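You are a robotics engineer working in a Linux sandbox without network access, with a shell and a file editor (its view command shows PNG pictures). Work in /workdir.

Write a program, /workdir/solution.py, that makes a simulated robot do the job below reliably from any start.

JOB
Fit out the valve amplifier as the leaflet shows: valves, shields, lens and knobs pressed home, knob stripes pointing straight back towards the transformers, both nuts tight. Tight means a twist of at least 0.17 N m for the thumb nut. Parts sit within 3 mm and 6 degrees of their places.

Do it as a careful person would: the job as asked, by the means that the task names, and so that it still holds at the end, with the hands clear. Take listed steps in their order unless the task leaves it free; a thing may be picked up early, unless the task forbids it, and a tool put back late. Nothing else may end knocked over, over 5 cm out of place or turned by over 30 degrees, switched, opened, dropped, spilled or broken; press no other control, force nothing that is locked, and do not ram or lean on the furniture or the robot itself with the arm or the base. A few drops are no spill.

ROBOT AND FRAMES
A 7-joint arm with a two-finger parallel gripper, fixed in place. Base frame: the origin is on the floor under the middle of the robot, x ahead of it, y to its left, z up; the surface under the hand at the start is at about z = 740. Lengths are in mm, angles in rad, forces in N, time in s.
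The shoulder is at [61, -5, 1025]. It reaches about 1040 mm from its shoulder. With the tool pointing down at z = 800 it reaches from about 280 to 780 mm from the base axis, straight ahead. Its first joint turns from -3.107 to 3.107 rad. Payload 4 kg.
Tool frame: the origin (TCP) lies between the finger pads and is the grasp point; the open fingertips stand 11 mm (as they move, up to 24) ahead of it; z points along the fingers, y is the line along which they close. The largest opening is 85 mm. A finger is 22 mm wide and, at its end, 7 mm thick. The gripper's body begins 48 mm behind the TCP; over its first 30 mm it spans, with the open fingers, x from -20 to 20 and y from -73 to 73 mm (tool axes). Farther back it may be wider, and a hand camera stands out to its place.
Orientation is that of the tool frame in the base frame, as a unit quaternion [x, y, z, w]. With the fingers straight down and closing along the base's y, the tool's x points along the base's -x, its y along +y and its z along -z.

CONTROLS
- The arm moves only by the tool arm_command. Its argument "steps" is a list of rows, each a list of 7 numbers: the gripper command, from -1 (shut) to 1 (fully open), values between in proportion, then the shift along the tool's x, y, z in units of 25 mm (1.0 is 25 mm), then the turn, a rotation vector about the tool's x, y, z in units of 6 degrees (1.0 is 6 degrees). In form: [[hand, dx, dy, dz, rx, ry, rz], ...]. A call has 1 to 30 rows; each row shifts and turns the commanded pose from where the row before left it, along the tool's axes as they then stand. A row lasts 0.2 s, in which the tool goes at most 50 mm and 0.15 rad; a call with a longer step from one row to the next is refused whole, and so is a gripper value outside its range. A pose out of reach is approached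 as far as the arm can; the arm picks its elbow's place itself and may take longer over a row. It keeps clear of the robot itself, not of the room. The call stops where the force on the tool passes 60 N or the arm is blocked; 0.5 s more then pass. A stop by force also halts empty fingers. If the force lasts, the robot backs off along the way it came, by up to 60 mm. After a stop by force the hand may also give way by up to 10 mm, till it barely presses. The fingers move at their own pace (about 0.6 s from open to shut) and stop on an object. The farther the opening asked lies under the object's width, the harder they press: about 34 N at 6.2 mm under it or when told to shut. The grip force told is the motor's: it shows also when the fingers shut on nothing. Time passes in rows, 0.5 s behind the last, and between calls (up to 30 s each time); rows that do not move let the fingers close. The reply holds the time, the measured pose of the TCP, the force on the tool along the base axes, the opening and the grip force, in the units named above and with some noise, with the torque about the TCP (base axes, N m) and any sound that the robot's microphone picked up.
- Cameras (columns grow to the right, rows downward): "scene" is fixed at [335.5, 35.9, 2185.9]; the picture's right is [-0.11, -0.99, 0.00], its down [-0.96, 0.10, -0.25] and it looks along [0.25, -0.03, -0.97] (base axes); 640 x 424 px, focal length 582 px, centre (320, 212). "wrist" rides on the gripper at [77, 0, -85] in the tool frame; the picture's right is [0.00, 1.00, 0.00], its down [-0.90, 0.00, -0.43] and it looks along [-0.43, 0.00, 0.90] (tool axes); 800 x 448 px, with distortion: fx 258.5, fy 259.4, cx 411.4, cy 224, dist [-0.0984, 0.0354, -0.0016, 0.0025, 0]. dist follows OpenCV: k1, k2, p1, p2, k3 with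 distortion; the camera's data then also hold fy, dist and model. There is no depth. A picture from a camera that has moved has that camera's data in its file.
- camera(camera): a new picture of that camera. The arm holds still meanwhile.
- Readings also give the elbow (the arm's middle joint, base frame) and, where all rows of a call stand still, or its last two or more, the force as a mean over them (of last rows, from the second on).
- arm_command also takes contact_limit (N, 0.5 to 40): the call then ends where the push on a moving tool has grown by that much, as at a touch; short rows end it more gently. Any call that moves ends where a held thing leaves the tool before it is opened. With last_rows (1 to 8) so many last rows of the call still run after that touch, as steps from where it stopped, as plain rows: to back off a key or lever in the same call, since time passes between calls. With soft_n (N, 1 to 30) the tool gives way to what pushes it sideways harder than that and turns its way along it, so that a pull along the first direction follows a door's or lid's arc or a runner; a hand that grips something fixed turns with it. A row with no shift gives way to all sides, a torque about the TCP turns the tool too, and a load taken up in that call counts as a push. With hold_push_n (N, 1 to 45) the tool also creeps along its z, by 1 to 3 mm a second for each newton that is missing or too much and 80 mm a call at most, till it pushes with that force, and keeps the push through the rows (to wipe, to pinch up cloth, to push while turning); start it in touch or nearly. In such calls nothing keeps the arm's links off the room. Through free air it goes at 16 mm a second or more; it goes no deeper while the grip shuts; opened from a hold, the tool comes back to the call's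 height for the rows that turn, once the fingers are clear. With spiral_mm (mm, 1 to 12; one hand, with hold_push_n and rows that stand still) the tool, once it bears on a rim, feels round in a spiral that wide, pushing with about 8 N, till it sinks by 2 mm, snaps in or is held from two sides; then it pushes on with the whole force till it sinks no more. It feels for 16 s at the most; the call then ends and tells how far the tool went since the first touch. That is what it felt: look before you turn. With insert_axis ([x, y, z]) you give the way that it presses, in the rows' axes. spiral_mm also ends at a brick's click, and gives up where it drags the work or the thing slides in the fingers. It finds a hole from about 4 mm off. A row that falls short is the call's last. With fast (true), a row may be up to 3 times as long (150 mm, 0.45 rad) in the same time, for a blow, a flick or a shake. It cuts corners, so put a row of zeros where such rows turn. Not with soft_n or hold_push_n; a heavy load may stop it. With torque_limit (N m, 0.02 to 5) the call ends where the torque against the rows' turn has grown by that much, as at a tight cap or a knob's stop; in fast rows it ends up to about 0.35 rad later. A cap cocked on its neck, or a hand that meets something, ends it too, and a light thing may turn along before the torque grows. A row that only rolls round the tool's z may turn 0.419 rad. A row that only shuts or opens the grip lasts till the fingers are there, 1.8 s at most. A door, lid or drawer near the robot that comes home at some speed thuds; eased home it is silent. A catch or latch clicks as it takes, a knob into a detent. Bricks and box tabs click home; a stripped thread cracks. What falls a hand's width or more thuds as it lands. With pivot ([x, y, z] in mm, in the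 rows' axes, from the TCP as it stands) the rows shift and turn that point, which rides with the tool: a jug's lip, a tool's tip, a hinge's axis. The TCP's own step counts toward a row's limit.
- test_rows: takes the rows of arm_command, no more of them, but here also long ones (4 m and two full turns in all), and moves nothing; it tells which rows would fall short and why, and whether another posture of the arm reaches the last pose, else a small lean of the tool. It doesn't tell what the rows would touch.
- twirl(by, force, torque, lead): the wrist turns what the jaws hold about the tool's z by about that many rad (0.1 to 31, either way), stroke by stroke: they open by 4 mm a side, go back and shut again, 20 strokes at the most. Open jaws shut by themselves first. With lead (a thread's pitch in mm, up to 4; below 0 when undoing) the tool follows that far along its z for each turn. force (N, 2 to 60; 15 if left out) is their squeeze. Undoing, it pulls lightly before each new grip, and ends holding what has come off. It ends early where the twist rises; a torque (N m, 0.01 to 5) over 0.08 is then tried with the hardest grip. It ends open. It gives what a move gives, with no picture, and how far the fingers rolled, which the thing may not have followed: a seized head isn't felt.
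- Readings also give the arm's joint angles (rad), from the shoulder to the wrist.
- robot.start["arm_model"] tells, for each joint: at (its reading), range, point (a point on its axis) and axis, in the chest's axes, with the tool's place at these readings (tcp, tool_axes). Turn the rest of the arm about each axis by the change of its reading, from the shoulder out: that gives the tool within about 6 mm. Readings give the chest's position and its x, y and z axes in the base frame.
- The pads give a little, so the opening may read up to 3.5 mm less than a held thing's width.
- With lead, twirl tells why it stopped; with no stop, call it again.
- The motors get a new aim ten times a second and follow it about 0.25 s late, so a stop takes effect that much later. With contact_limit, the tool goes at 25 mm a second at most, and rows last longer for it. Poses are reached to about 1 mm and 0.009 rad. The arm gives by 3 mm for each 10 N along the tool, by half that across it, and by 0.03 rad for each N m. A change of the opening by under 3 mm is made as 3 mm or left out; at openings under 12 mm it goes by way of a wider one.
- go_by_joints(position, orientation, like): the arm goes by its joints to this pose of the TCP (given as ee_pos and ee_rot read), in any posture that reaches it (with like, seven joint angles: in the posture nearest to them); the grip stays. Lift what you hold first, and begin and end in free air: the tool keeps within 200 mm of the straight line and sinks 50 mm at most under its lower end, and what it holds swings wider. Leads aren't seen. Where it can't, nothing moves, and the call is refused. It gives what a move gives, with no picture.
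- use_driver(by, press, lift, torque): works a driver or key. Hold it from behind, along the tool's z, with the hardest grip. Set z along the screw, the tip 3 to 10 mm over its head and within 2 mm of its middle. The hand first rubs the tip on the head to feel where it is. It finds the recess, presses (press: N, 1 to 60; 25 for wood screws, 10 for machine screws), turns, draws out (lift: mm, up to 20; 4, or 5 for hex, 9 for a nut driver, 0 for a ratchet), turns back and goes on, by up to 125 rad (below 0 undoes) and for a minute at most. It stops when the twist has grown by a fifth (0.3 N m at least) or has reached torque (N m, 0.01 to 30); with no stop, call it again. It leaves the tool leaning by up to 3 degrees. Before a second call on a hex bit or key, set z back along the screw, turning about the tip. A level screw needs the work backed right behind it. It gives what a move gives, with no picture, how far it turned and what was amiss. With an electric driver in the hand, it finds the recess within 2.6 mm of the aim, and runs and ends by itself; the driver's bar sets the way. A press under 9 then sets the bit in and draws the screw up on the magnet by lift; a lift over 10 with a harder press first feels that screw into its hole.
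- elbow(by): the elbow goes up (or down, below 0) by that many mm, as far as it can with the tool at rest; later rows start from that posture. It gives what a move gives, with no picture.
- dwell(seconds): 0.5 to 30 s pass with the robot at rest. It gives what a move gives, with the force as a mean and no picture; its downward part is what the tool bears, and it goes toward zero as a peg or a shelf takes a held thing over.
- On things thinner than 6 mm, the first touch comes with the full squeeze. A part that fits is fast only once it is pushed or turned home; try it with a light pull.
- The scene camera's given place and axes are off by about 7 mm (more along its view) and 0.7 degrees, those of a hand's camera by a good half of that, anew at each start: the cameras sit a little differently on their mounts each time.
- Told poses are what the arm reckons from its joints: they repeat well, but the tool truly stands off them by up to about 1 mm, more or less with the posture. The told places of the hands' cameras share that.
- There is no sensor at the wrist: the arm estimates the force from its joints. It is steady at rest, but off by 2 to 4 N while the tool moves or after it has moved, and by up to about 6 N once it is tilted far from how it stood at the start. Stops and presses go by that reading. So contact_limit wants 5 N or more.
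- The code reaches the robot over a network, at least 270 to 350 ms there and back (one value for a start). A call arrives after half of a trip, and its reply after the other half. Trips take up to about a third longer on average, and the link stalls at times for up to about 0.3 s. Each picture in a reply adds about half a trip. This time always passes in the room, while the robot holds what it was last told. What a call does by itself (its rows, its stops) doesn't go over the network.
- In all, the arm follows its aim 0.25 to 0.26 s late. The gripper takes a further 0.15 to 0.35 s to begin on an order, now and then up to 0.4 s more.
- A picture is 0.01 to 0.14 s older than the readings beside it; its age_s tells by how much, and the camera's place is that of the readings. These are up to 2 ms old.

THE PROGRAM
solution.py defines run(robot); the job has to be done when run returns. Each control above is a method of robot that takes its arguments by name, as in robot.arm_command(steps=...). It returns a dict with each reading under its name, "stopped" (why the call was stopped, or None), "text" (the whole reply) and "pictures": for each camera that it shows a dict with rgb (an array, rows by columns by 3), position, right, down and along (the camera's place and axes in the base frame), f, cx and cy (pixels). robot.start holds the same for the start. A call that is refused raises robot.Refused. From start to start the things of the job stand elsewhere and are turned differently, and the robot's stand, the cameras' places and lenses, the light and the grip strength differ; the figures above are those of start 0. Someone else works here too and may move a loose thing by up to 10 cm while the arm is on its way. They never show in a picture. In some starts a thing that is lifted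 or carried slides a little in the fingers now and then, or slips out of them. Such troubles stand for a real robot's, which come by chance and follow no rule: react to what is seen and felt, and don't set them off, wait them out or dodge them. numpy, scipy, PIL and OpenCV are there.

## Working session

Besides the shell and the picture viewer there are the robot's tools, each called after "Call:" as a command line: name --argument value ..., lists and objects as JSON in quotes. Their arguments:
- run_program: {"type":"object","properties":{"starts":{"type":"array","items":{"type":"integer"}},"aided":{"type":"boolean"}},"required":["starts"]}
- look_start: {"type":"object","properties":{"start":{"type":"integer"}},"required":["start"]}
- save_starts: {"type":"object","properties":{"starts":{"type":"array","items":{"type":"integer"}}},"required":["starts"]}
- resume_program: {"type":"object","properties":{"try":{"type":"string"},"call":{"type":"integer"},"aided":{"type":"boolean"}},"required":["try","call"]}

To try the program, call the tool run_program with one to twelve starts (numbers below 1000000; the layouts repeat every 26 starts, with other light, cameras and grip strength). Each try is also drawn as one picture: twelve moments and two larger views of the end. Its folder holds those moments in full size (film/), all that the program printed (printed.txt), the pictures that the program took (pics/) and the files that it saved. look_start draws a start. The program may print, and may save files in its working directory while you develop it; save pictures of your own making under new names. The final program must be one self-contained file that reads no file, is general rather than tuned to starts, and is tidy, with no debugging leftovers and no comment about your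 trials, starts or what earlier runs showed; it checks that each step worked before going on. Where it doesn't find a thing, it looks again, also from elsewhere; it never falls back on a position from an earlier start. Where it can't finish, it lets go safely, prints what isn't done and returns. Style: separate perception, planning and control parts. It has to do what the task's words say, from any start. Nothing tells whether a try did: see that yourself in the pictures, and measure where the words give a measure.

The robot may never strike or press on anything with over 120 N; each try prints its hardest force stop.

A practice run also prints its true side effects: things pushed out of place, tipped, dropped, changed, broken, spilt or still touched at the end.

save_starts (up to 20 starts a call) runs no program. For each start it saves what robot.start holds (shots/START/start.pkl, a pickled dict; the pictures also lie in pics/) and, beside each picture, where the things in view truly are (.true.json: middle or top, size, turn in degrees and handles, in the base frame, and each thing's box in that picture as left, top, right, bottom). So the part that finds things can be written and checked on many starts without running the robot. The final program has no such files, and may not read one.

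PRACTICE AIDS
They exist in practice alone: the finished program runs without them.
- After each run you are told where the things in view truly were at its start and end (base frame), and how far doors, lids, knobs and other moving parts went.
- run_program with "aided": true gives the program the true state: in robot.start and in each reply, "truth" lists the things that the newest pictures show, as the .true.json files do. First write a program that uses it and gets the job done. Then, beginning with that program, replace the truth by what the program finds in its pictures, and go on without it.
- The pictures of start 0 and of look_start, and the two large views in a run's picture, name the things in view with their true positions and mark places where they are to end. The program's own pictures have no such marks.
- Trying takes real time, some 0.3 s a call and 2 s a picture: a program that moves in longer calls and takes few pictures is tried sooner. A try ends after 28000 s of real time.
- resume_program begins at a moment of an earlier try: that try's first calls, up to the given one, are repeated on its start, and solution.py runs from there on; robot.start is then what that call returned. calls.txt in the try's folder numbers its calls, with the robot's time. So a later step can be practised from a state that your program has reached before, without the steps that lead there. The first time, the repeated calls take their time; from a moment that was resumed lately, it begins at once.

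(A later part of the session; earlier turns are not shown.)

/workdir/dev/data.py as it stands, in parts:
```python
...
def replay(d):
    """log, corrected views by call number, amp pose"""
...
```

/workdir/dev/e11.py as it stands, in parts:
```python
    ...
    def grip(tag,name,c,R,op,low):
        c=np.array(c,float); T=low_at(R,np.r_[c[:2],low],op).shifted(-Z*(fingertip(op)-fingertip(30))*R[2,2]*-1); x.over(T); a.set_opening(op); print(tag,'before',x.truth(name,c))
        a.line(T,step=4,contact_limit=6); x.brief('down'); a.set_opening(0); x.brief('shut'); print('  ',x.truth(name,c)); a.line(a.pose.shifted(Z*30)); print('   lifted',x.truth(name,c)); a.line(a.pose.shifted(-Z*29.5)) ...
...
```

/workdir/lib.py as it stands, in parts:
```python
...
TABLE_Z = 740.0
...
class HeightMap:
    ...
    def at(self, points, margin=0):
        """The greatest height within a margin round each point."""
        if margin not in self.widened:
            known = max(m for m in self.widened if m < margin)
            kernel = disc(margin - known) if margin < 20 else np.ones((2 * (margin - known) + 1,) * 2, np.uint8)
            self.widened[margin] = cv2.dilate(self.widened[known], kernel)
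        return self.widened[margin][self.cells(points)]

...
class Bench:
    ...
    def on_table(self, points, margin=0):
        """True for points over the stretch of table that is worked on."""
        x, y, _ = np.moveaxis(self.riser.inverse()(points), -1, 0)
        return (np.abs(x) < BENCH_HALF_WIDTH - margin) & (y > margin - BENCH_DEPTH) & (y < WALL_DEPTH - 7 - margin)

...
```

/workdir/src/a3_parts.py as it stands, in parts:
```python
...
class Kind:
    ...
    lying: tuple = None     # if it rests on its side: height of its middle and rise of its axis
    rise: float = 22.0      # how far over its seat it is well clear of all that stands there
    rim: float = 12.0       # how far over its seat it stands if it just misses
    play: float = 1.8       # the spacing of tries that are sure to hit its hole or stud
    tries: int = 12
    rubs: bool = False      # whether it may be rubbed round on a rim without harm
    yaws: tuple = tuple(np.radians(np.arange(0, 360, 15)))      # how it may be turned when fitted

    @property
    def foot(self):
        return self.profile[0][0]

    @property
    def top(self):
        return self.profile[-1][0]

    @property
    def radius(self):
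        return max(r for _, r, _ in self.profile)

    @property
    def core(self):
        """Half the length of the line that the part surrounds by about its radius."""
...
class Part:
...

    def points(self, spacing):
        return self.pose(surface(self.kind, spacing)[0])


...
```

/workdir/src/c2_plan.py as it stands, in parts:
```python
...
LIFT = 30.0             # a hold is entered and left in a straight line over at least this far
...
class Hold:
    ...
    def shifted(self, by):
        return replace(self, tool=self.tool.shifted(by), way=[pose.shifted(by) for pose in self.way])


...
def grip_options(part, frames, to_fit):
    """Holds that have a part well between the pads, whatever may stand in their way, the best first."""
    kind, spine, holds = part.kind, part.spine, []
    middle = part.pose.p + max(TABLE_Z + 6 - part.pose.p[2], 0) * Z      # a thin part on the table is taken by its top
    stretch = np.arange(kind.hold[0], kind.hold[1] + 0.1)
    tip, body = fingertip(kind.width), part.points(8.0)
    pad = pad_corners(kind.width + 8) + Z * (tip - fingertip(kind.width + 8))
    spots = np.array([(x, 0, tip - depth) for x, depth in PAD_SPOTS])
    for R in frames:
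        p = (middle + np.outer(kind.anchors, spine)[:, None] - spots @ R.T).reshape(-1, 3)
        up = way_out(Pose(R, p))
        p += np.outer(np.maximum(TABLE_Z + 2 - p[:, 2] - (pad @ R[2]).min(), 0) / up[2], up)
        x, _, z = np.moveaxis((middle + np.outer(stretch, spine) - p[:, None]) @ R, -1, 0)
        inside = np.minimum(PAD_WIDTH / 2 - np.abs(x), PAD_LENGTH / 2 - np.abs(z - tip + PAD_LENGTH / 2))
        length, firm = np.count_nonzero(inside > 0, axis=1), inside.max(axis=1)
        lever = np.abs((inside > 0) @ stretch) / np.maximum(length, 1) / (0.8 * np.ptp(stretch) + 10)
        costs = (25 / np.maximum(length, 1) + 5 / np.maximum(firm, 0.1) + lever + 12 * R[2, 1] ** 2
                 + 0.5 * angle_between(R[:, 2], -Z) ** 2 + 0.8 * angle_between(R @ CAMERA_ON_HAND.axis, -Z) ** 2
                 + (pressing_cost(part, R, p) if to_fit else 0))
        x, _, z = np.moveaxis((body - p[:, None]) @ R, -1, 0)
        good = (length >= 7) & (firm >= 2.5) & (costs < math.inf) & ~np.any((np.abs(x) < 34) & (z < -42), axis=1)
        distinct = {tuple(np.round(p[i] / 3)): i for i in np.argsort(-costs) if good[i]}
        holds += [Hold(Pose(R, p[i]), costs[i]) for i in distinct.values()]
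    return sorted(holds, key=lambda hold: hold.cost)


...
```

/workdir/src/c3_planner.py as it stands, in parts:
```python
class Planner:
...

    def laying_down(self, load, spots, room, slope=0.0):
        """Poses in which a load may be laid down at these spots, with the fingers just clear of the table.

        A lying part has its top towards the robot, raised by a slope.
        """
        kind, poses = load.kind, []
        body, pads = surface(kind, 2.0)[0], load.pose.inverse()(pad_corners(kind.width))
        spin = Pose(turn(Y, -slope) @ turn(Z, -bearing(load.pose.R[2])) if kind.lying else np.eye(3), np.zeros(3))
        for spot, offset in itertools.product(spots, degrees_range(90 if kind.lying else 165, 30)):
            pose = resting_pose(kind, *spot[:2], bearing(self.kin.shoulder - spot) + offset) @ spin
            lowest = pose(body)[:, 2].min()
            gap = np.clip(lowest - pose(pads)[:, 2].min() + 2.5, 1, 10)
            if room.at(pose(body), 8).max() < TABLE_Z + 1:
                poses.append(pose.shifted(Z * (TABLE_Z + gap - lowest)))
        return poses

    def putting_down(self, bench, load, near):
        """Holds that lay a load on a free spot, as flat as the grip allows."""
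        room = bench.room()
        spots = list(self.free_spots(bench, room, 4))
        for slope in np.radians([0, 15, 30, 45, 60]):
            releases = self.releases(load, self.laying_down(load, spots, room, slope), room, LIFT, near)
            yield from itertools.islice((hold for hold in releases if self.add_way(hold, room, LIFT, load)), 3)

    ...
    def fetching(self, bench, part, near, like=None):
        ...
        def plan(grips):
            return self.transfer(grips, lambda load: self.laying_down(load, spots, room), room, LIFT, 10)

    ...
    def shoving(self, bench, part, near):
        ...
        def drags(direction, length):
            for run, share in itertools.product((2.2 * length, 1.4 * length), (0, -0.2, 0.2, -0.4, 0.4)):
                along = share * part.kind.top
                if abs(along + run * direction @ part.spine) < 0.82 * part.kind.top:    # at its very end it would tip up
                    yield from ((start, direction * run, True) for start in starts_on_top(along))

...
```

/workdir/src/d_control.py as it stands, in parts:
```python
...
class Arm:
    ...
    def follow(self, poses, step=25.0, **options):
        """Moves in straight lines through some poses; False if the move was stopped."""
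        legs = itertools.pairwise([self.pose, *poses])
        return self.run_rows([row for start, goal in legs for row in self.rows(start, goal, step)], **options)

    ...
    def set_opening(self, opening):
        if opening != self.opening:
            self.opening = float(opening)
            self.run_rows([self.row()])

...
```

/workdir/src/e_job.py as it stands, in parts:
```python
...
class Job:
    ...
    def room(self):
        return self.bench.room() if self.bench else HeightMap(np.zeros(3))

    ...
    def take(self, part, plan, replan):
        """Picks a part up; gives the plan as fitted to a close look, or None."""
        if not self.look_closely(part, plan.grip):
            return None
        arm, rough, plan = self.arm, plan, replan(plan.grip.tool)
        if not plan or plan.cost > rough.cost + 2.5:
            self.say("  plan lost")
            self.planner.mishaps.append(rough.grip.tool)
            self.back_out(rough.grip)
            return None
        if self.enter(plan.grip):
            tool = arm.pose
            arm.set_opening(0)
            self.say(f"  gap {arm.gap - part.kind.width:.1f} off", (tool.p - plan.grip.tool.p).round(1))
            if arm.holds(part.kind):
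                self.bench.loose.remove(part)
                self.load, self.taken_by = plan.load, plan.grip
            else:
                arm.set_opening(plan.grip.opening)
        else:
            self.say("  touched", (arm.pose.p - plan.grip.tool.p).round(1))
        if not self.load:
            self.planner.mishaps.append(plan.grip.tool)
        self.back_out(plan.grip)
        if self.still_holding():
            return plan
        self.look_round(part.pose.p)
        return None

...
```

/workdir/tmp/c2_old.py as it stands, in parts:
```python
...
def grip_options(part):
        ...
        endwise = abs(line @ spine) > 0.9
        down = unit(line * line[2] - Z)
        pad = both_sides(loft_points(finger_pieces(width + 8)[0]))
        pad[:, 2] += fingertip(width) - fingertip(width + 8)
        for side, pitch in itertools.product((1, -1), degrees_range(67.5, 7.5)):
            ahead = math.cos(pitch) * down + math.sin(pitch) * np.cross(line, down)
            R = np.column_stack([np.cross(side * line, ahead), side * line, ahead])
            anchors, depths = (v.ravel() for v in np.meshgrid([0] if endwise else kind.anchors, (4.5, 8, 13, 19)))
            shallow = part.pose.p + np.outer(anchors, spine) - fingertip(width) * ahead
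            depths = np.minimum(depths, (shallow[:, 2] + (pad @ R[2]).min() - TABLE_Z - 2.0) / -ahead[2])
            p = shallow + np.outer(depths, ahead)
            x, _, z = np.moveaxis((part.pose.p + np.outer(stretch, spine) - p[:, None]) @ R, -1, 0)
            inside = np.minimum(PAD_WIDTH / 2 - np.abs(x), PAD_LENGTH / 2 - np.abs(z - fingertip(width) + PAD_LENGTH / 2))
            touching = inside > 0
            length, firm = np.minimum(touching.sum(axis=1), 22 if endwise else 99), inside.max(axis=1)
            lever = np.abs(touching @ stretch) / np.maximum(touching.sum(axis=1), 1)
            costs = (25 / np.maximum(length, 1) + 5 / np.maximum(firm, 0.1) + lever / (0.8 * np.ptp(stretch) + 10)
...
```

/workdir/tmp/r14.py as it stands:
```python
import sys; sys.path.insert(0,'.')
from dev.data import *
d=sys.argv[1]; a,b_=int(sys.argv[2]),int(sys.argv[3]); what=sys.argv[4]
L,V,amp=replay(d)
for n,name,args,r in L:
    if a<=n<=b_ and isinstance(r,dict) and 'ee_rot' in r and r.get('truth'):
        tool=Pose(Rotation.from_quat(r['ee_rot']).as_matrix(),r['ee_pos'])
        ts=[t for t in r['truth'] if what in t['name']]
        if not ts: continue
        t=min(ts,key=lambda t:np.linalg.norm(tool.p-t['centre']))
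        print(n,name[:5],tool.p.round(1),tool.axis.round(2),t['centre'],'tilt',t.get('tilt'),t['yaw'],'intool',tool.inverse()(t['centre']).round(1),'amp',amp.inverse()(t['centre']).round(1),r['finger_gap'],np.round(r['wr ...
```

Call:
run_program --starts '[16,42,68,94,21,47,73,99]' --aided true

```text
start 16: the program ran to its end; ended at 668 s after 284 calls; force stops 0; side effects: none; picture: runs/035_start16/film.png
truly, at the start (base frame, mm): valve amplifier middle [625.0, -360.0, 821.0], turned -90.0 degrees; valve guard middle [695.0, -689.0, 757.0], turned -116.0 degrees; small valve middle [674.0, -118.0, 750.0], turned -67.0 degrees; small valve middle [763.0, -110.0, 750.0], turned 127.0 degrees; small valve middle [638.0, 123.0, 750.0], turned 166.0 degrees; output valve middle [581.0, 96.0, 755.0], turned -106.0 degrees; output valve middle [440.0, -389.0, 755.0], turned 76.0 degrees; rectifier valve middle [716.0, 103.0, 758.0], turned -84.0 degrees; valve shield middle [738.0, 26.0, 754.0], turned 76.0 degrees; valve shield middle [400.0, -15.0, 754.0], turned 32.0 degrees; valve shield middle [459.0, -226.0, 754.0], turned -74.0 degrees; amplifier knob middle [561.0, -569.0, 748.0], turned 134.0 degrees; amplifier knob middle [485.0, -560.0, 748.0], turned -129.0 degrees; amplifier knob middle [469.0, -668.0, 748.0], turned -109.0 degrees; amplifier knob middle [404.0, -758.0, 748.0], turned 93.0 degrees; lamp lens middle [565.0, -700.0, 748.0], turned -137.0 degrees
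truly, at the end (base frame, mm): valve amplifier middle [625.0, -360.0, 821.0], turned -90.0 degrees; valve guard middle [637.0, -360.0, 889.0], turned -90.0 degrees; small valve middle [674.0, -118.0, 750.0], turned -67.0 degrees; small valve middle [763.0, -110.0, 750.0], turned 127.0 degrees; small valve middle [638.0, 123.0, 750.0], turned 166.0 degrees; output valve middle [581.0, 96.0, 755.0], turned -106.0 degrees; output valve middle [440.0, -389.0, 755.0], turned 76.0 degrees; rectifier valve middle [716.0, 103.0, 758.0], turned -84.0 degrees; valve shield middle [738.0, 26.0, 754.0], turned 76.0 degrees; valve shield middle [400.0, -15.0, 754.0], turned 32.0 degrees; valve shield middle [459.0, -226.0, 754.0], turned -74.0 degrees; amplifier knob middle [561.0, -569.0, 748.0], turned 134.0 degrees; amplifier knob middle [485.0, -560.0, 748.0], turned -129.0 degrees; amplifier knob middle [469.0, -668.0, 748.0], turned -109.0 degrees; lamp lens middle [565.0, -700.0, 748.0], turned -137.0 degrees; tallest diffuser block middle [715.0, 245.0, 800.0], turned -94.0 degrees
Stopped: a valve guard could not be found or fitted
Not fitted: output valve, output valve, rectifier valve, small valve, small valve, small valve, valve shield, valve shield, valve shield, valve guard, thumb nut, thumb nut, knob, knob, knob, knob, lamp lens

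start 42: the program ran to its end; ended at 324 s after 129 calls; force stops 0; side effects: none; picture: runs/035_start42/film.png
truly, at the start (base frame, mm): valve amplifier middle [625.0, -360.0, 821.0], turned -90.0 degrees; valve guard middle [694.0, -689.0, 757.0], turned -116.0 degrees; small valve middle [673.0, -118.0, 750.0], turned -67.0 degrees; small valve middle [763.0, -110.0, 750.0], turned 126.0 degrees; small valve middle [638.0, 123.0, 750.0], turned 166.0 degrees; output valve middle [581.0, 96.0, 755.0], turned -106.0 degrees; output valve middle [439.0, -390.0, 755.0], turned 76.0 degrees; rectifier valve middle [716.0, 103.0, 758.0], turned -84.0 degrees; valve shield middle [738.0, 25.0, 754.0], turned 76.0 degrees; valve shield middle [400.0, -15.0, 754.0], turned 32.0 degrees; valve shield middle [459.0, -226.0, 754.0], turned -74.0 degrees; amplifier knob middle [560.0, -569.0, 748.0], turned 134.0 degrees; amplifier knob middle [485.0, -560.0, 748.0], turned -129.0 degrees; amplifier knob middle [468.0, -668.0, 748.0], turned -109.0 degrees; amplifier knob middle [403.0, -758.0, 748.0], turned 93.0 degrees; lamp lens middle [565.0, -700.0, 748.0], turned -137.0 degrees
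truly, at the end (base frame, mm): valve amplifier middle [625.0, -360.0, 821.0], turned -90.0 degrees; valve guard middle [638.0, -361.0, 889.0], turned -90.0 degrees; small valve middle [673.0, -118.0, 750.0], turned -67.0 degrees; small valve middle [763.0, -110.0, 750.0], turned 126.0 degrees; output valve middle [439.0, -390.0, 755.0], turned 76.0 degrees; rectifier valve middle [716.0, 103.0, 758.0], turned -84.0 degrees; valve shield middle [400.0, -15.0, 754.0], turned 32.0 degrees; valve shield middle [459.0, -226.0, 754.0], turned -74.0 degrees; amplifier knob middle [560.0, -569.0, 748.0], turned 134.0 degrees; amplifier knob middle [485.0, -560.0, 748.0], turned -129.0 degrees; amplifier knob middle [468.0, -668.0, 748.0], turned -109.0 degrees; amplifier knob middle [403.0, -758.0, 748.0], turned 93.0 degrees; lamp lens middle [565.0, -700.0, 748.0], turned -137.0 degrees; thumb nut middle [441.0, -481.0, 747.0], turned -108.0 degrees; thumb nut middle [389.0, -593.0, 747.0], turned 134.0 degrees; leaflet middle [881.0, -356.0, 983.0], turned -89.0 degrees
Not fitted: output valve, output valve, rectifier valve, small valve, small valve, small valve, valve shield, valve shield, valve shield, valve guard, thumb nut, thumb nut, knob, knob, knob, knob, lamp lens

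start 68: the program ran to its end; ended at 204 s after 83 calls; force stops 0; side effects: none; picture: runs/035_start68/film.png
truly, at the start (base frame, mm): valve amplifier middle [625.0, -360.0, 821.0], turned -90.0 degrees; valve guard middle [695.0, -689.0, 757.0], turned -116.0 degrees; small valve middle [674.0, -118.0, 750.0], turned -67.0 degrees; small valve middle [763.0, -110.0, 750.0], turned 127.0 degrees; small valve middle [638.0, 123.0, 750.0], turned 166.0 degrees; output valve middle [581.0, 96.0, 755.0], turned -106.0 degrees; output valve middle [440.0, -389.0, 755.0], turned 76.0 degrees; rectifier valve middle [716.0, 103.0, 758.0], turned -84.0 degrees; valve shield middle [738.0, 26.0, 754.0], turned 76.0 degrees; valve shield middle [400.0, -15.0, 754.0], turned 32.0 degrees; valve shield middle [459.0, -226.0, 754.0], turned -74.0 degrees; amplifier knob middle [561.0, -569.0, 748.0], turned 134.0 degrees; amplifier knob middle [485.0, -560.0, 748.0], turned -129.0 degrees; amplifier knob middle [469.0, -668.0, 748.0], turned -109.0 degrees; amplifier knob middle [404.0, -758.0, 748.0], turned 93.0 degrees; lamp lens middle [565.0, -700.0, 748.0], turned -137.0 degrees
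truly, at the end (base frame, mm): valve amplifier middle [625.0, -360.0, 821.0], turned -90.0 degrees; valve guard middle [637.0, -361.0, 889.0], turned -90.0 degrees; small valve middle [674.0, -118.0, 750.0], turned -67.0 degrees; small valve middle [763.0, -110.0, 750.0], turned 127.0 degrees; small valve middle [638.0, 123.0, 750.0], turned 166.0 degrees; output valve middle [581.0, 96.0, 755.0], turned -106.0 degrees; output valve middle [440.0, -389.0, 755.0], turned 76.0 degrees; valve shield middle [738.0, 26.0, 754.0], turned 76.0 degrees; valve shield middle [400.0, -15.0, 754.0], turned 32.0 degrees; valve shield middle [459.0, -226.0, 754.0], turned -74.0 degrees; amplifier knob middle [561.0, -569.0, 748.0], turned 134.0 degrees; amplifier knob middle [485.0, -560.0, 748.0], turned -129.0 degrees; amplifier knob middle [469.0, -668.0, 748.0], turned -109.0 degrees; amplifier knob middle [404.0, -758.0, 748.0], turned 93.0 degrees; lamp lens middle [565.0, -700.0, 748.0], turned -137.0 degrees; thumb nut middle [441.0, -481.0, 747.0], turned -108.0 degrees
Not fitted: output valve, output valve, rectifier valve, small valve, small valve, small valve, valve shield, valve shield, valve shield, valve guard, thumb nut, thumb nut, knob, knob, knob, knob, lamp lens

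start 94: the program ran to its end; ended at 274 s after 107 calls; force stops 0; side effects: none; picture: runs/035_start94/film.png
truly, at the start (base frame, mm): valve amplifier middle [625.0, -360.0, 821.0], turned -90.0 degrees; valve guard middle [695.0, -689.0, 757.0], turned -116.0 degrees; small valve middle [674.0, -118.0, 750.0], turned -67.0 degrees; small valve middle [763.0, -110.0, 750.0], turned 127.0 degrees; small valve middle [638.0, 123.0, 750.0], turned 166.0 degrees; output valve middle [581.0, 96.0, 755.0], turned -106.0 degrees; output valve middle [440.0, -389.0, 755.0], turned 76.0 degrees; rectifier valve middle [716.0, 103.0, 758.0], turned -84.0 degrees; valve shield middle [738.0, 26.0, 754.0], turned 76.0 degrees; valve shield middle [400.0, -15.0, 754.0], turned 32.0 degrees; valve shield middle [459.0, -226.0, 754.0], turned -74.0 degrees; amplifier knob middle [561.0, -569.0, 748.0], turned 134.0 degrees; amplifier knob middle [485.0, -560.0, 748.0], turned -129.0 degrees; amplifier knob middle [469.0, -668.0, 748.0], turned -109.0 degrees; amplifier knob middle [404.0, -758.0, 748.0], turned 93.0 degrees; lamp lens middle [565.0, -700.0, 748.0], turned -137.0 degrees
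truly, at the end (base frame, mm): valve amplifier middle [625.0, -360.0, 821.0], turned -90.0 degrees; valve guard middle [637.0, -360.0, 889.0], turned -90.0 degrees; small valve middle [674.0, -118.0, 750.0], turned -67.0 degrees; small valve middle [763.0, -110.0, 750.0], turned 127.0 degrees; small valve middle [638.0, 123.0, 750.0], turned 166.0 degrees; output valve middle [581.0, 96.0, 755.0], turned -106.0 degrees; output valve middle [440.0, -389.0, 755.0], turned 76.0 degrees; rectifier valve middle [716.0, 103.0, 758.0], turned -84.0 degrees; valve shield middle [738.0, 26.0, 754.0], turned 76.0 degrees; valve shield middle [400.0, -15.0, 754.0], turned 32.0 degrees; valve shield middle [459.0, -226.0, 754.0], turned -74.0 degrees; amplifier knob middle [561.0, -569.0, 748.0], turned 134.0 degrees; amplifier knob middle [485.0, -560.0, 748.0], turned -129.0 degrees; amplifier knob middle [469.0, -668.0, 748.0], turned -109.0 degrees; amplifier knob middle [404.0, -758.0, 748.0], turned 93.0 degrees; lamp lens middle [565.0, -700.0, 748.0], turned -137.0 degrees
Not fitted: output valve, output valve, rectifier valve, small valve, small valve, small valve, valve shield, valve shield, valve shield, valve guard, thumb nut, thumb nut, knob, knob, knob, knob, lamp lens

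start 21: the program ran to its end; ended at 534 s after 183 calls; force stops 0; side effects: none; picture: runs/035_start21/film.png
truly, at the start (base frame, mm): valve amplifier middle [725.0, -10.0, 821.0], turned -90.0 degrees; valve guard middle [783.0, -322.0, 757.0], turned -88.0 degrees; small valve middle [568.0, 276.0, 750.0], turned 116.0 degrees; small valve middle [663.0, 440.0, 750.0], turned -9.0 degrees; small valve middle [562.0, 107.0, 750.0], turned 43.0 degrees; output valve middle [574.0, 408.0, 755.0], turned 109.0 degrees; output valve middle [490.0, -16.0, 755.0], turned -89.0 degrees; rectifier valve middle [762.0, 333.0, 758.0], turned 137.0 degrees; valve shield middle [534.0, 189.0, 754.0], turned -153.0 degrees; valve shield middle [974.0, 239.0, 754.0], turned -26.0 degrees; valve shield middle [910.0, 344.0, 754.0], turned -147.0 degrees; amplifier knob middle [531.0, -159.0, 748.0], turned 97.0 degrees; amplifier knob middle [520.0, -221.0, 748.0], turned -104.0 degrees; amplifier knob middle [690.0, -203.0, 748.0], turned -69.0 degrees; amplifier knob middle [557.0, -271.0, 748.0], turned -25.0 degrees; lamp lens middle [561.0, -367.0, 748.0], turned 173.0 degrees
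truly, at the end (base frame, mm): valve amplifier middle [725.0, -10.0, 821.0], turned -90.0 degrees; valve guard middle [783.0, -322.0, 757.0], turned -88.0 degrees; small valve middle [568.0, 276.0, 750.0], turned 116.0 degrees; small valve middle [663.0, 440.0, 750.0], turned -9.0 degrees; small valve middle [562.0, 107.0, 750.0], turned 43.0 degrees; output valve middle [574.0, 408.0, 755.0], turned 109.0 degrees; output valve middle [490.0, -16.0, 755.0], turned -89.0 degrees; rectifier valve middle [762.0, 333.0, 758.0], turned 137.0 degrees; valve shield middle [534.0, 189.0, 754.0], turned -153.0 degrees; valve shield middle [435.0, 299.0, 754.0], turned 38.0 degrees; valve shield middle [910.0, 344.0, 754.0], turned -147.0 degrees; amplifier knob middle [531.0, -159.0, 748.0], turned 97.0 degrees; amplifier knob middle [520.0, -221.0, 748.0], turned -104.0 degrees; amplifier knob middle [690.0, -203.0, 748.0], turned -69.0 degrees; amplifier knob middle [557.0, -271.0, 748.0], turned -25.0 degrees; lamp lens middle [561.0, -367.0, 748.0], turned 173.0 degrees
Stopped: fetched
Not fitted: output valve, output valve, rectifier valve, small valve, small valve, small valve, valve shield, valve shield, valve shield, valve guard, thumb nut, thumb nut, knob, knob, knob, knob, lamp lens

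start 47: the program ran to its end; ended at 535 s after 186 calls; force stops 0; side effects: none; picture: runs/035_start47/film.png
truly, at the start (base frame, mm): valve amplifier middle [725.0, -10.0, 821.0], turned -90.0 degrees; valve guard middle [783.0, -322.0, 757.0], turned -88.0 degrees; small valve middle [568.0, 276.0, 750.0], turned 116.0 degrees; small valve middle [663.0, 440.0, 750.0], turned -9.0 degrees; small valve middle [562.0, 107.0, 750.0], turned 43.0 degrees; output valve middle [574.0, 408.0, 755.0], turned 109.0 degrees; output valve middle [490.0, -16.0, 755.0], turned -89.0 degrees; rectifier valve middle [762.0, 333.0, 758.0], turned 137.0 degrees; valve shield middle [534.0, 189.0, 754.0], turned -153.0 degrees; valve shield middle [974.0, 239.0, 754.0], turned -26.0 degrees; valve shield middle [910.0, 344.0, 754.0], turned -147.0 degrees; amplifier knob middle [531.0, -159.0, 748.0], turned 97.0 degrees; amplifier knob middle [520.0, -221.0, 748.0], turned -104.0 degrees; amplifier knob middle [690.0, -203.0, 748.0], turned -69.0 degrees; amplifier knob middle [557.0, -271.0, 748.0], turned -25.0 degrees; lamp lens middle [561.0, -367.0, 748.0], turned 173.0 degrees
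truly, at the end (base frame, mm): valve amplifier middle [725.0, -10.0, 821.0], turned -90.0 degrees; valve guard middle [783.0, -322.0, 757.0], turned -88.0 degrees; small valve middle [568.0, 276.0, 750.0], turned 116.0 degrees; small valve middle [663.0, 440.0, 750.0], turned -9.0 degrees; small valve middle [562.0, 107.0, 750.0], turned 43.0 degrees; output valve middle [574.0, 408.0, 755.0], turned 109.0 degrees; output valve middle [490.0, -16.0, 755.0], turned -89.0 degrees; rectifier valve middle [762.0, 333.0, 758.0], turned 137.0 degrees; valve shield middle [534.0, 189.0, 754.0], turned -153.0 degrees; valve shield middle [445.0, 306.0, 754.0], turned 39.0 degrees; valve shield middle [910.0, 344.0, 754.0], turned -147.0 degrees; amplifier knob middle [531.0, -159.0, 748.0], turned 97.0 degrees; amplifier knob middle [520.0, -221.0, 748.0], turned -104.0 degrees; amplifier knob middle [690.0, -203.0, 748.0], turned -69.0 degrees; amplifier knob middle [557.0, -271.0, 748.0], turned -25.0 degrees; lamp lens middle [561.0, -367.0, 748.0], turned 173.0 degrees
Stopped: fetched
Not fitted: output valve, output valve, rectifier valve, small valve, small valve, small valve, valve shield, valve shield, valve shield, valve guard, thumb nut, thumb nut, knob, knob, knob, knob, lamp lens

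start 73: the program ran to its end; ended at 392 s after 140 calls; force stops 0; side effects: none; picture: runs/035_start73/film.png
truly, at the start (base frame, mm): valve amplifier middle [725.0, -10.0, 821.0], turned -90.0 degrees; valve guard middle [783.0, -322.0, 757.0], turned -88.0 degrees; small valve middle [568.0, 276.0, 750.0], turned 116.0 degrees; small valve middle [663.0, 440.0, 750.0], turned -9.0 degrees; small valve middle [562.0, 107.0, 750.0], turned 43.0 degrees; output valve middle [574.0, 408.0, 755.0], turned 109.0 degrees; output valve middle [490.0, -16.0, 755.0], turned -89.0 degrees; rectifier valve middle [762.0, 333.0, 758.0], turned 137.0 degrees; valve shield middle [534.0, 189.0, 754.0], turned -153.0 degrees; valve shield middle [974.0, 239.0, 754.0], turned -26.0 degrees; valve shield middle [910.0, 344.0, 754.0], turned -147.0 degrees; amplifier knob middle [531.0, -159.0, 748.0], turned 97.0 degrees; amplifier knob middle [520.0, -221.0, 748.0], turned -104.0 degrees; amplifier knob middle [690.0, -203.0, 748.0], turned -69.0 degrees; amplifier knob middle [557.0, -271.0, 748.0], turned -25.0 degrees; lamp lens middle [561.0, -367.0, 748.0], turned 173.0 degrees
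truly, at the end (base frame, mm): valve amplifier middle [725.0, -10.0, 821.0], turned -90.0 degrees; valve guard middle [783.0, -322.0, 757.0], turned -88.0 degrees; small valve middle [568.0, 276.0, 750.0], turned 116.0 degrees; small valve middle [663.0, 440.0, 750.0], turned -9.0 degrees; small valve middle [562.0, 107.0, 750.0], turned 43.0 degrees; output valve middle [574.0, 408.0, 755.0], turned 109.0 degrees; output valve middle [490.0, -16.0, 755.0], turned -89.0 degrees; rectifier valve middle [762.0, 333.0, 758.0], turned 137.0 degrees; valve shield middle [534.0, 189.0, 754.0], turned -153.0 degrees; valve shield middle [434.0, 299.0, 754.0], turned 39.0 degrees; valve shield middle [910.0, 344.0, 754.0], turned -147.0 degrees; amplifier knob middle [531.0, -159.0, 748.0], turned 97.0 degrees; amplifier knob middle [520.0, -221.0, 748.0], turned -104.0 degrees; amplifier knob middle [690.0, -203.0, 748.0], turned -69.0 degrees; amplifier knob middle [557.0, -271.0, 748.0], turned -25.0 degrees; lamp lens middle [561.0, -367.0, 748.0], turned 173.0 degrees
Stopped: fetched
Not fitted: output valve, output valve, rectifier valve, small valve, small valve, small valve, valve shield, valve shield, valve shield, valve guard, thumb nut, thumb nut, knob, knob, knob, knob, lamp lens

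start 99: the program ran to its end; ended at 471 s after 174 calls; force stops 0; side effects: none; picture: runs/035_start99/film.png
truly, at the start (base frame, mm): valve amplifier middle [725.0, -10.0, 821.0], turned -90.0 degrees; valve guard middle [783.0, -322.0, 757.0], turned -88.0 degrees; small valve middle [568.0, 276.0, 750.0], turned 116.0 degrees; small valve middle [663.0, 440.0, 750.0], turned -9.0 degrees; small valve middle [562.0, 107.0, 750.0], turned 43.0 degrees; output valve middle [574.0, 408.0, 755.0], turned 109.0 degrees; output valve middle [490.0, -16.0, 755.0], turned -89.0 degrees; rectifier valve middle [762.0, 333.0, 758.0], turned 137.0 degrees; valve shield middle [534.0, 189.0, 754.0], turned -153.0 degrees; valve shield middle [974.0, 239.0, 754.0], turned -26.0 degrees; valve shield middle [910.0, 344.0, 754.0], turned -147.0 degrees; amplifier knob middle [531.0, -159.0, 748.0], turned 97.0 degrees; amplifier knob middle [520.0, -221.0, 748.0], turned -104.0 degrees; amplifier knob middle [690.0, -203.0, 748.0], turned -69.0 degrees; amplifier knob middle [557.0, -271.0, 748.0], turned -25.0 degrees; lamp lens middle [561.0, -367.0, 748.0], turned 173.0 degrees
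truly, at the end (base frame, mm): valve amplifier middle [725.0, -10.0, 821.0], turned -90.0 degrees; valve guard middle [783.0, -322.0, 757.0], turned -88.0 degrees; small valve middle [568.0, 276.0, 750.0], turned 116.0 degrees; small valve middle [663.0, 440.0, 750.0], turned -9.0 degrees; small valve middle [562.0, 107.0, 750.0], turned 43.0 degrees; output valve middle [574.0, 408.0, 755.0], turned 109.0 degrees; output valve middle [490.0, -16.0, 755.0], turned -89.0 degrees; rectifier valve middle [762.0, 333.0, 758.0], turned 137.0 degrees; valve shield middle [534.0, 189.0, 754.0], turned -153.0 degrees; valve shield middle [439.0, 303.0, 754.0], turned -142.0 degrees; valve shield middle [910.0, 344.0, 754.0], turned -147.0 degrees; amplifier knob middle [531.0, -159.0, 748.0], turned 97.0 degrees; amplifier knob middle [520.0, -221.0, 748.0], turned -104.0 degrees; amplifier knob middle [690.0, -203.0, 748.0], turned -69.0 degrees; amplifier knob middle [557.0, -271.0, 748.0], turned -25.0 degrees; lamp lens middle [561.0, -367.0, 748.0], turned 173.0 degrees
Stopped: fetched
Not fitted: output valve, output valve, rectifier valve, small valve, small valve, small valve, valve shield, valve shield, valve shield, valve guard, thumb nut, thumb nut, knob, knob, knob, knob, lamp lens
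```

```bash
cd /workdir; export OMP_NUM_THREADS=1; for s in 16 42 68 94 ; do echo == $s; cat runs/035_start$s/say.txt | cut -c1-150 | head -60; done; for s in 21 47 73 99; do echo == $s; cat runs/035_start$s/say.txt | grep -v seen | cut -c1-100 | head -40; done
```

```text
== 16
39 valve guard (0, 12) shove [ 695. -687.] 0
45   seen 0.59 moved 2.0 0
50   shoved [ 0.8 -0.9  0.2]
60 valve guard (0, 12) fetch [ 667. -679.] 5.5
64   seen 0.83 moved 0.5 0
69   gap 0.4 off [ 1.4 -0.6  0.7]
75   laid [ 0.4  0.5 -2.4]
85 valve guard (0, 12) fit [ 346. -279.] 3.3
89   seen 0.89 moved 0.7 0
94   gap 0.4 off [-0.3  0.1  0.1]
96   lost 0.0 [ 386. -280. 1001.]
103 valve guard (0, 12) fit [ 318. -278.] 3.3
107   seen 0.86 moved 0.8 0
111   gap -0.1 off [-0.2  0.1  0.5]
113   lost 0.0 [ 363. -278.  895.]
120 valve guard (0, 12) fit [ 321. -277.] 3.3
124   seen 0.86 moved 0.3 0
129   gap -0.1 off [-0.1  0.4  0.5]
136   touch [ 1.5 -0.6  9.4]
136   lost 0.0 [ 640. -322.  921.]
138 valve guard search
167 valve guard search
196 valve guard search
225 valve guard search
254 valve guard search
peak MB 421
== 42
39 valve guard (0, 12) shove [ 694. -690.] 0
46   seen 0.00 moved 0.0 0
56 valve guard (0, 12) shove [ 693. -689.] 0
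60   seen 0.84 moved 1.8 0
65   shoved [ 0.3 -0.8  0.8]
76 valve guard (0, 12) fetch [ 665. -679.] 5.1
80   seen 0.84 moved 1.3 0
85   gap 0.5 off [ 0.  -0.  -0.8]
91   laid [ 0.4 -0.5 -2. ]
101 valve guard (0, 12) fit [ 343. -282.] 3.3
105   seen 0.89 moved 1.4 0
109   gap 0.0 off [ 0.5  0.3 -0.5]
116   touch [ 0.6 -0.4 16.5]
118    push 9 -0.1
119   press [-0.1 -0.  16.6] False
122   touch [0.7 2.  0.5]
124    push 10 0.0
125   press [0.4 1.7 0.5] False
peak MB 416
== 68
39 valve guard (0, 12) shove [ 694. -687.] 0
46   seen 0.73 moved 4.5 0
50   shoved [-0.9 -0.8 -1.1]
60 valve guard (0, 12) fit [ 646. -677.] 3.7
64   seen 0.86 moved 0.7 0
69   gap 0.4 off [-0.5 -0.4 -0.1]
76   touch [-0.1  1.2  0.3]
78    push 11 -0.1
79   press [-0.1  0.4  0.5] False
peak MB 417
== 94
39 valve guard (0, 12) shove [ 694. -686.] 0
45   seen 0.60 moved 7.4 0
50   shoved [ 0.6 -1.1  0.1]
60 valve guard (0, 12) fetch [ 668. -679.] 5.5
64   seen 0.83 moved 0.7 0
69   gap 0.1 off [ 0.2 -0.1 -0.2]
75   laid [ 0.1  0.5 -1.7]
85 valve guard (0, 12) fit [ 343. -279.] 3.3
89   seen 0.92 moved 0.5 0
93   gap 0.1 off [ 0.1 -0.4  0.2]
100   touch [-0.3 -0.4 -0.3]
102    push 9 0.0
103   press [-0.3 -0.1 -0.3] False
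peak MB 417
== 21
39 valve shield (-75, -42) shove [973. 240.] 0
50   shoved [-0.9  0.2  7.1]
61 valve shield (-75, -42) shove [971. 248.] 0
72   shoved [ 0.5 -0.2  7.5]
87 valve shield (-75, -42) shove [976. 260.] 0
97   shoved [ 0.3 -0.7  7.5]
112 valve shield (-75, -42) shove [974. 257.] 0
123   shoved [-0.8 -0.2  7. ]
138 valve shield (-75, -42) shove [976. 261.] 0
149   shoved [-0.6 -1.7  6.6]
164 valve shield (-75, -42) fetch [980. 271.] 8.1
173   gap -0.4 off [-0.2 -0.1 -0.5]
179   laid [-1.1  0.5 -1.3]
peak MB 419
== 47
1   refused [-2.4 -0.7 -1.4  1.6 -0.7  1.7 -2.1] [-1.4 -0.4 -0.7  1.8 -0.4  1.2 -1. ]
41 valve shield (-75, -42) shove [972. 239.] 0
52   shoved [-0.3 -0.8  5.1]
63 valve shield (-75, -42) shove [973. 251.] 0
74   shoved [ 0.4 -0.7  6.4]
89 valve shield (-75, -42) shove [974. 257.] 0
100   shoved [-1.1  0.2  6.5]
115 valve shield (-75, -42) shove [973. 254.] 0
126   shoved [ 0.3 -0.2  6.3]
141 valve shield (-75, -42) shove [975. 259.] 0
152   shoved [-0.5 -1.2  6.7]
167 valve shield (-75, -42) fetch [978. 266.] 8.5
176   gap -0.6 off [-0.3  0.1 -0.5]
182   laid [ 0.1 -0.2  0.1]
peak MB 422
== 73
39 valve shield (-75, -42) shove [974. 241.] 0
50   shoved [0.6 1.  6.6]
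61 valve shield (-75, -42) shove [977. 254.] 0
72   shoved [-0.1  0.3  8. ]
87 valve shield (-75, -42) fetch [984. 269.] 8.6
92   plan lost
94 valve shield (-75, -42) shove [982. 269.] 0
107   shoved [ 0.6 -1.   4.3]
122 valve shield (-75, -42) fetch [979. 269.] 9.3
130   gap -0.1 off [ 0.3 -1.5 -0.8]
136   laid [-0.  -0.2 -0.6]
peak MB 421
== 99
39 valve shield search
68 valve shield search
97 valve shield search
126 valve shield (-75, -42) shove [972. 238.] 0
136   shoved [-1.   0.3  7. ]
147 valve shield (-75, -42) fetch [988. 300.] 7.4
156   gap -0.9 off [ 0.2  0.  -0. ]
162   laid [-0.8 -0.5 -0.7]
peak MB 416
```

```bash
cd /workdir; export OMP_NUM_THREADS=1; python tmp/r14.py runs/035_start16 92 137 guard | awk '{n=$1; if ((n>=93&&n<=97)||(n>=110&&n<=114)||(n>=128)) print}' | cut -c1-190; grep -n "heard\|left the tool" runs/035_start16/calls.txt | head; python - <<'E'
import sys; sys.path.insert(0,'.')
from dev.data import *
L,V,amp=replay('runs/035_start16')
for n,name,args,r in L:
    if n in (95,96,112,113,136): print(n,r['text'][:420].replace('\n',' | '),'\n')
E
```

```text
93 arm_c [ 384.8 -279.9  765.6] [ 0.   -0.01 -1.  ] [316.0, -274.0, 743.0] tilt 0 179.0 intool [-69.   -3.8  22.4] amp [ -86.2 -309.9  -48.9] 44.0 [1. 0. 1.]
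94 arm_c [ 384.9 -279.9  766. ] [ 0.   -0.01 -1.  ] [316.0, -277.0, 743.0] tilt 0 177.0 intool [-69.   -0.7  22.9] amp [ -83.2 -309.9  -48.9] 30.4 [1. 0. 1.]
95 arm_c [ 385.  -279.6  794.9] [ 0.   -0.01 -1.  ] [317.0, -277.0, 743.0] tilt 0 178.0 intool [-68.3  -0.7  51.6] amp [ -83.2 -308.9  -48.9] 0.0 [ 2. -2. -0.]
96 arm_c [ 385.5 -279.8 1000.8] [ 0. -0. -1.] [317.0, -277.0, 743.0] tilt 0 178.0 intool [-69.6  -1.1 257.5] amp [ -83.2 -308.9  -48.9] 0.0 [ 1. -1. -3.]
97 arm_c [ 385.2 -279.8 1000.1] [ 0. -0. -1.] [317.0, -277.0, 743.0] tilt 0 178.0 intool [-68.8  -0.6 257. ] amp [ -83.2 -308.9  -48.9] 85.2 [ 0. -1. -3.]
110 arm_c [ 363.4 -278.7  766. ] [ 0.  0. -1.] [317.0, -277.0, 743.0] tilt 0 178.0 intool [-46.4  -0.2  23. ] amp [ -83.2 -308.9  -48.9] 44.0 [ 4. -1.  1.]
111 arm_c [ 363.5 -278.7  766.4] [ 0. -0. -1.] [318.0, -278.0, 743.0] tilt 0 178.0 intool [-45.5   0.8  23.3] amp [ -82.2 -307.9  -48.9] 29.9 [ 3.  1. -0.]
112 arm_c [ 363.5 -278.9  795.7] [ 0. -0. -1.] [317.0, -278.0, 772.0] tilt 0 178.0 intool [-46.6   0.6  23.6] amp [ -82.2 -308.9  -19.9] 29.9 [ 2.  1. -2.]
113 arm_c [ 363.4 -278.   895.1] [ 0. -0. -1.] [320.0, -277.0, 743.0] tilt 0 173.0 intool [-43.7   0.4 152. ] amp [ -83.2 -305.9  -48.9] 0.0 [ 1. -1. -0.]
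114 arm_c [ 363.8 -278.2  895.4] [ 0. -0. -1.] [320.0, -277.0, 743.0] tilt 0 173.0 intool [-43.8   0.2 152.4] amp [ -83.2 -305.9  -48.9] 85.2 [ 2. -0.  0.]
128 arm_c [ 358.6 -281.5  766. ] [-0.  0. -1.] [320.0, -277.0, 743.0] tilt 0 173.0 intool [-38.8   0.2  23.1] amp [ -83.2 -305.9  -48.9] 44.4 [ 4. -1.  1.]
129 arm_c [ 358.8 -282.   766.3] [-0.  0. -1.] [320.0, -278.0, 743.0] tilt 0 173.0 intool [-39.    0.8  23.4] amp [ -82.2 -305.9  -48.9] 29.9 [ 3. -1.  1.]
130 arm_c [ 358.7 -281.4  795.8] [-0.  0. -1.] [320.0, -277.0, 773.0] tilt 0 173.0 intool [-38.9   0.4  22.9] amp [ -83.2 -305.9  -18.9] 29.9 [ 1. -1. -2.]
131 arm_c [ 358.8 -282.   999.4] [ 0.  0. -1.] [320.0, -278.0, 973.0] tilt 3 173.0 intool [-39.1   0.7  26.2] amp [ -82.2 -305.9  181.1] 29.9 [ 1. -0. -4.]
132 go_by [ 630.4 -317.   999.3] [ 0.  0. -1.] [630.0, -356.0, 973.0] tilt 3 -90.0 intool [-39.1  -0.4  26.2] amp [ -3.4   3.9 181.1] 29.9 [ 1.  0. -0.]
133 arm_c [ 637.7 -321.   937.6] [ 0.01 -0.   -1.  ] [638.0, -360.0, 912.0] tilt 3 -90.0 intool [-38.9  -0.1  25.7] amp [  0.6  11.9 120.1] 29.9 [ 1. -1. -3.]
134 arm_c [ 638.2 -321.3  937.4] [-0.01 -0.   -1.  ] [638.0, -361.0, 912.0] tilt 3 -90.0 intool [-39.6  -0.1  25.5] amp [  1.6  11.9 120.1] 29.9 [ 1. -1. -2.]
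135 arm_c [ 637.6 -321.9  938. ] [ 0.  0. -1.] [637.0, -361.0, 912.0] tilt 3 -90.0 intool [-39.2  -0.5  25.8] amp [  1.6  10.9 120.1] 29.9 [ 0.  2. -2.]
136 arm_c [ 639.5 -322.   920.8] [ 0.01 -0.   -1.  ] [637.0, -360.0, 889.0] tilt 0 -90.0 intool [-37.9  -2.8  31.9] amp [ 0.6 10.9 97.1] 0.0 [ 0.  1. -1.]
137 arm_c [ 637.6 -321.9  937. ] [-0. -0. -1.] [637.0, -360.0, 889.0] tilt 0 -90.0 intool [-38.   -0.5  48.1] amp [ 0.6 10.9 97.1] 0.0 [ 0. -0. -1.]
95 time_s: 255.7 | ee_pos: [385.0, -279.6, 794.9] | ee_rot: [1.0, -0.016, 0.002, 0.003] | wrist_force: [2.3, -1.8, -0.3] | torque: [0.41, 0.31, -0.09] | finger_gap: 0.0 | grasp_force: 23.1 | joint angles: [-0.714, 0.634, -0.003, 1.908, 0.01, 0.595, 0.672] | elbow: [244.8, -166.9, 1364.0] | joints allow a turn about the tool's z of: [4.712, -3.491] | chest position: [-0.3, -0.1, 1024.7] | chest axes: [[1.0, 0.0, 0.0], [0.0, 1.0, 0.0], [0.0, 0 

96 time_s: 258.6 | ee_pos: [385.5, -279.8, 1000.8] | ee_rot: [1.0, -0.016, 0.002, 0.001] | wrist_force: [0.6, -0.6, -2.6] | torque: [0.15, 0.15, -0.18] | finger_gap: 0.0 | grasp_force: 22.6 | joint angles: [-0.717, 0.326, -0.005, 1.613, 0.0, 1.199, 0.682] | elbow: [158.0, -93.2, 1423.1] | joints allow a turn about the tool's z of: [4.712, -3.491] | chest position: [-0.3, -0.1, 1024.7] | chest axes: [[1.0, 0.0, 0.0], [0.0, 1.0, 0.0], [0.0, 0. 

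112 time_s: 295.3 | ee_pos: [363.5, -278.9, 795.7] | ee_rot: [1.0, -0.016, 0.001, 0.0] | wrist_force: [1.7, 0.7, -1.7] | torque: [-0.14, 0.17, -0.09] | finger_gap: 29.9 | grasp_force: 29.0 | joint angles: [-0.744, 0.611, 0.007, 1.958, -0.009, 0.571, 0.724] | elbow: [234.1, -167.0, 1369.0] | joints allow a turn about the tool's z of: [4.887, -3.491] | chest position: [-0.3, -0.1, 1024.7] | chest axes: [[1.0, 0.0, 0.0], [0.0, 1.0, 0.0], [0.0, 0 

113 time_s: 297.0 | ee_pos: [363.4, -278.0, 895.1] | ee_rot: [1.0, -0.016, 0.001, 0.0] | wrist_force: [1.4, -0.9, -0.1] | torque: [0.13, 0.24, -0.07] | finger_gap: 0.0 | grasp_force: 21.4 | joint angles: [-0.738, 0.421, 0.009, 1.855, -0.005, 0.862, 0.717] | elbow: [184.0, -120.0, 1409.0] | joints allow a turn about the tool's z of: [4.887, -3.491] | chest position: [-0.3, -0.1, 1024.7] | chest axes: [[1.0, 0.0, 0.0], [0.0, 1.0, 0.0], [0.0, 0. 

136 time_s: 346.6 | ee_pos: [639.5, -322.0, 920.8] | ee_rot: [0.706, 0.708, 0.001, 0.004] | wrist_force: [0.5, 1.0, -1.4] | torque: [-0.12, 0.0, 0.01] | finger_gap: 0.0 | grasp_force: 18.6 | joint angles: [-0.51, 0.972, -0.002, 0.698, 0.002, 1.463, 2.082] | elbow: [361.1, -174.0, 1262.0] | joints allow a turn about the tool's z of: [5.411, -1.047] | chest position: [-0.2, -0.1, 1024.7] | chest axes: [[1.0, 0.0, -0.0001], [0.0, 1.0, 0.0], [0.0 
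```

```bash
cd /workdir; grep -B6 -H " lost [0-9]" runs/0{28,29,30,32,33,34,35}_*/say.txt 2>/dev/null | grep -E "lost [0-9]| fit | fetch " | sed 's/runs.//; s/say.txt//' | cut -c1-110
```

```text
028_start1/-485 knob (-46, -85) fit [ 729. -340.] 7.1
028_start1/:498   lost 0.0 [ 713. -347. 1000.]
028_start10/:100   lost 0.0 [ 432. -424. 1000.]
028_start23/:98   lost 0.0 [ 493. -402. 1000.]
028_start5/:130   lost 0.0 [ 333. -488. 1000.]
028_start7/-551 knob (-46, -85) fit [334. 448.] 3.8
028_start7/:563   lost 0.0 [335. 446. 872.]
030_start1/-385 valve shield (-15, -42) fit [617. 390.] 7.3
030_start1/:401   lost 0.0 [ 454.  300. 1000.]
030_start1/-409 valve shield (-15, -42) fit [804. 348.] 5.2
030_start1/:421   lost 0.0 [ 777.  349. 1000.]
030_start1/-430 valve shield (-15, -42) fit [807. 347.] 4.9
030_start1/:442   lost 0.0 [790. 351. 998.]
030_start10/-104 rectifier valve (62, 12) fit [665. 294.] 6.0
030_start10/:117   lost 0.0 [657. 310. 925.]
030_start5/-412 thumb nut (112, 12) fit [ 369. -589.] 3.3
030_start5/:424   lost 0.0 [ 370. -588.  972.]
030_start5/-432 thumb nut (112, 12) fit [ 335. -588.] 3.3
030_start5/:444   lost 0.0 [ 335. -587. 1000.]
030_start7/-173 small valve (45, -42) fit [519. 421.] 7.9
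030_start7/:187   lost 0.0 [535. 418. 806.]
032_start12/-498 valve shield (-15, -42) fit [580.  18.] 4.3
032_start12/:509   lost 0.0 [579.  40. 981.]
032_start4/-68 output valve (-62, 12) fit [467. -31.] 5.9
032_start4/:81   lost 0.0 [473. -44. 887.]
034_start94/-60 valve guard (0, 12) fetch [ 668. -679.] 5.5
034_start94/:71   lost 0.0 [ 629. -631.  999.]
035_start16/-85 valve guard (0, 12) fit [ 346. -279.] 3.3
035_start16/:96   lost 0.0 [ 386. -280. 1001.]
035_start16/-103 valve guard (0, 12) fit [ 318. -278.] 3.3
035_start16/:113   lost 0.0 [ 363. -278.  895.]
035_start16/-120 valve guard (0, 12) fit [ 321. -277.] 3.3
035_start16/:136   lost 0.0 [ 640. -322.  921.]
```

```bash
cd /workdir; python - <<'E'
import cv2,numpy as np,glob
fs=sorted(glob.glob('runs/035_start16/pics/*_wrist.png'))
pick=[f for f in fs if 78<=int(f.split('/')[-1][:3])<=90]
print(pick)
ims=[cv2.resize(cv2.imread(f),(600,336)) for f in pick[:6]]
while len(ims)%2: ims.append(ims[0]*0)
cv2.imwrite('tmp/a.png',np.vstack([np.hstack(ims[i:i+2]) for i in range(0,len(ims),2)]))
E
```

```text
['runs/035_start16/pics/080_wrist.png', 'runs/035_start16/pics/082_wrist.png']
```

View /workdir/tmp/a.png

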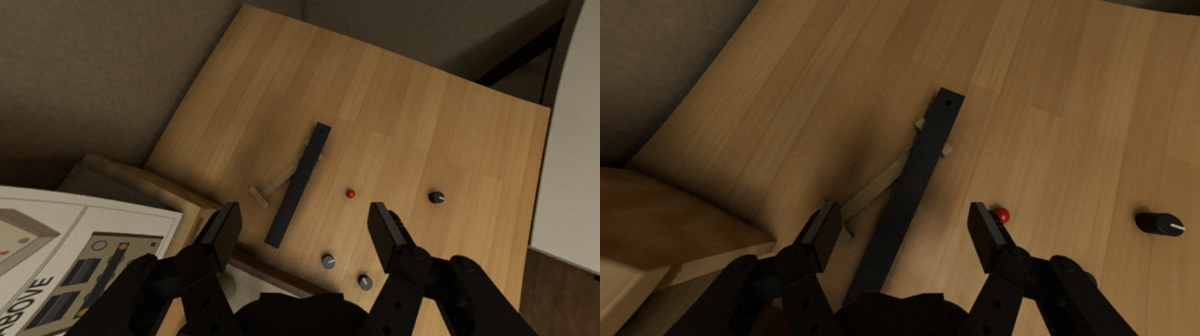

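```bash
cd /workdir; export OMP_NUM_THREADS=1; python - <<'E'
def sub(f,a,b):
    s=open(f).read(); assert s.count(a)==1,(f,a,s.count(a)); open(f,'w').write(s.replace(a,b))
sub('src/a3_parts.py','''    def points(self, spacing):
''','''    @property
    def flat(self):
        """True if the part lies so low that only the very fingertips can take it."""
        return self.pose.p[2] < TABLE_Z + 4

    def points(self, spacing):
''')
sub('src/c2_plan.py',"""    middle = part.pose.p + max(TABLE_Z + 6 - part.pose.p[2], 0) * Z      # a thin part on the table is taken by its top
""","""    middle, anchors = (part.pose(kind.top * Z), [0]) if part.flat else (part.pose.p, kind.anchors)
""")
sub('src/c2_plan.py',"np.outer(kind.anchors, spine)","np.outer(anchors, spine)")
sub('src/e_job.py',"""            tool = arm.pose
            arm.set_opening(0)
""","""            tool = arm.pose
            if part.flat:
                arm.follow([plan.grip.tool.shifted(-1.6 * Z)])
            arm.set_opening(0)
""")
sub('src/c3_planner.py',"def laying_down(self, load, spots, room, slope=0.0):","def laying_down(self, bench, load, spots, room, slope=0.0):")
sub('src/c3_planner.py',"if room.at(pose(body), 8).max() < TABLE_Z + 1:","if room.at(pose(body), 8).max() < TABLE_Z + 1 and bench.on_table(pose(body), 20).all():")
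sub('src/c3_planner.py',"self.laying_down(load, spots, room, slope)","self.laying_down(bench, load, spots, room, slope)")
sub('src/c3_planner.py',"self.laying_down(load, spots, room), room, LIFT, 10)","self.laying_down(bench, load, spots, room), room, LIFT, 10)")
sub('src/c3_planner.py',"(0, -0.2, 0.2, -0.4, 0.4)","(0, -0.2, 0.2, -0.4, 0.4, -0.55, 0.55)")
import cv2,numpy as np,glob
fs=sorted(glob.glob('runs/035_start16/pics/*_wrist.png'))
pick=[f for f in fs if 100<=int(f.split('/')[-1][:3])<=125]
print(pick)
ims=[cv2.resize(cv2.imread(f),(600,336)) for f in pick[:6]]
while len(ims)%2: ims.append(ims[0]*0)
cv2.imwrite('tmp/a.png',np.vstack([np.hstack(ims[i:i+2]) for i in range(0,len(ims),2)]))
E
```

```text
['runs/035_start16/pics/103_wrist.png', 'runs/035_start16/pics/105_wrist.png', 'runs/035_start16/pics/107_wrist.png', 'runs/035_start16/pics/110_wrist.png', 'runs/035_start16/pics/112_wrist.png', 'runs/035_start16/pics/124_wrist.png']
```

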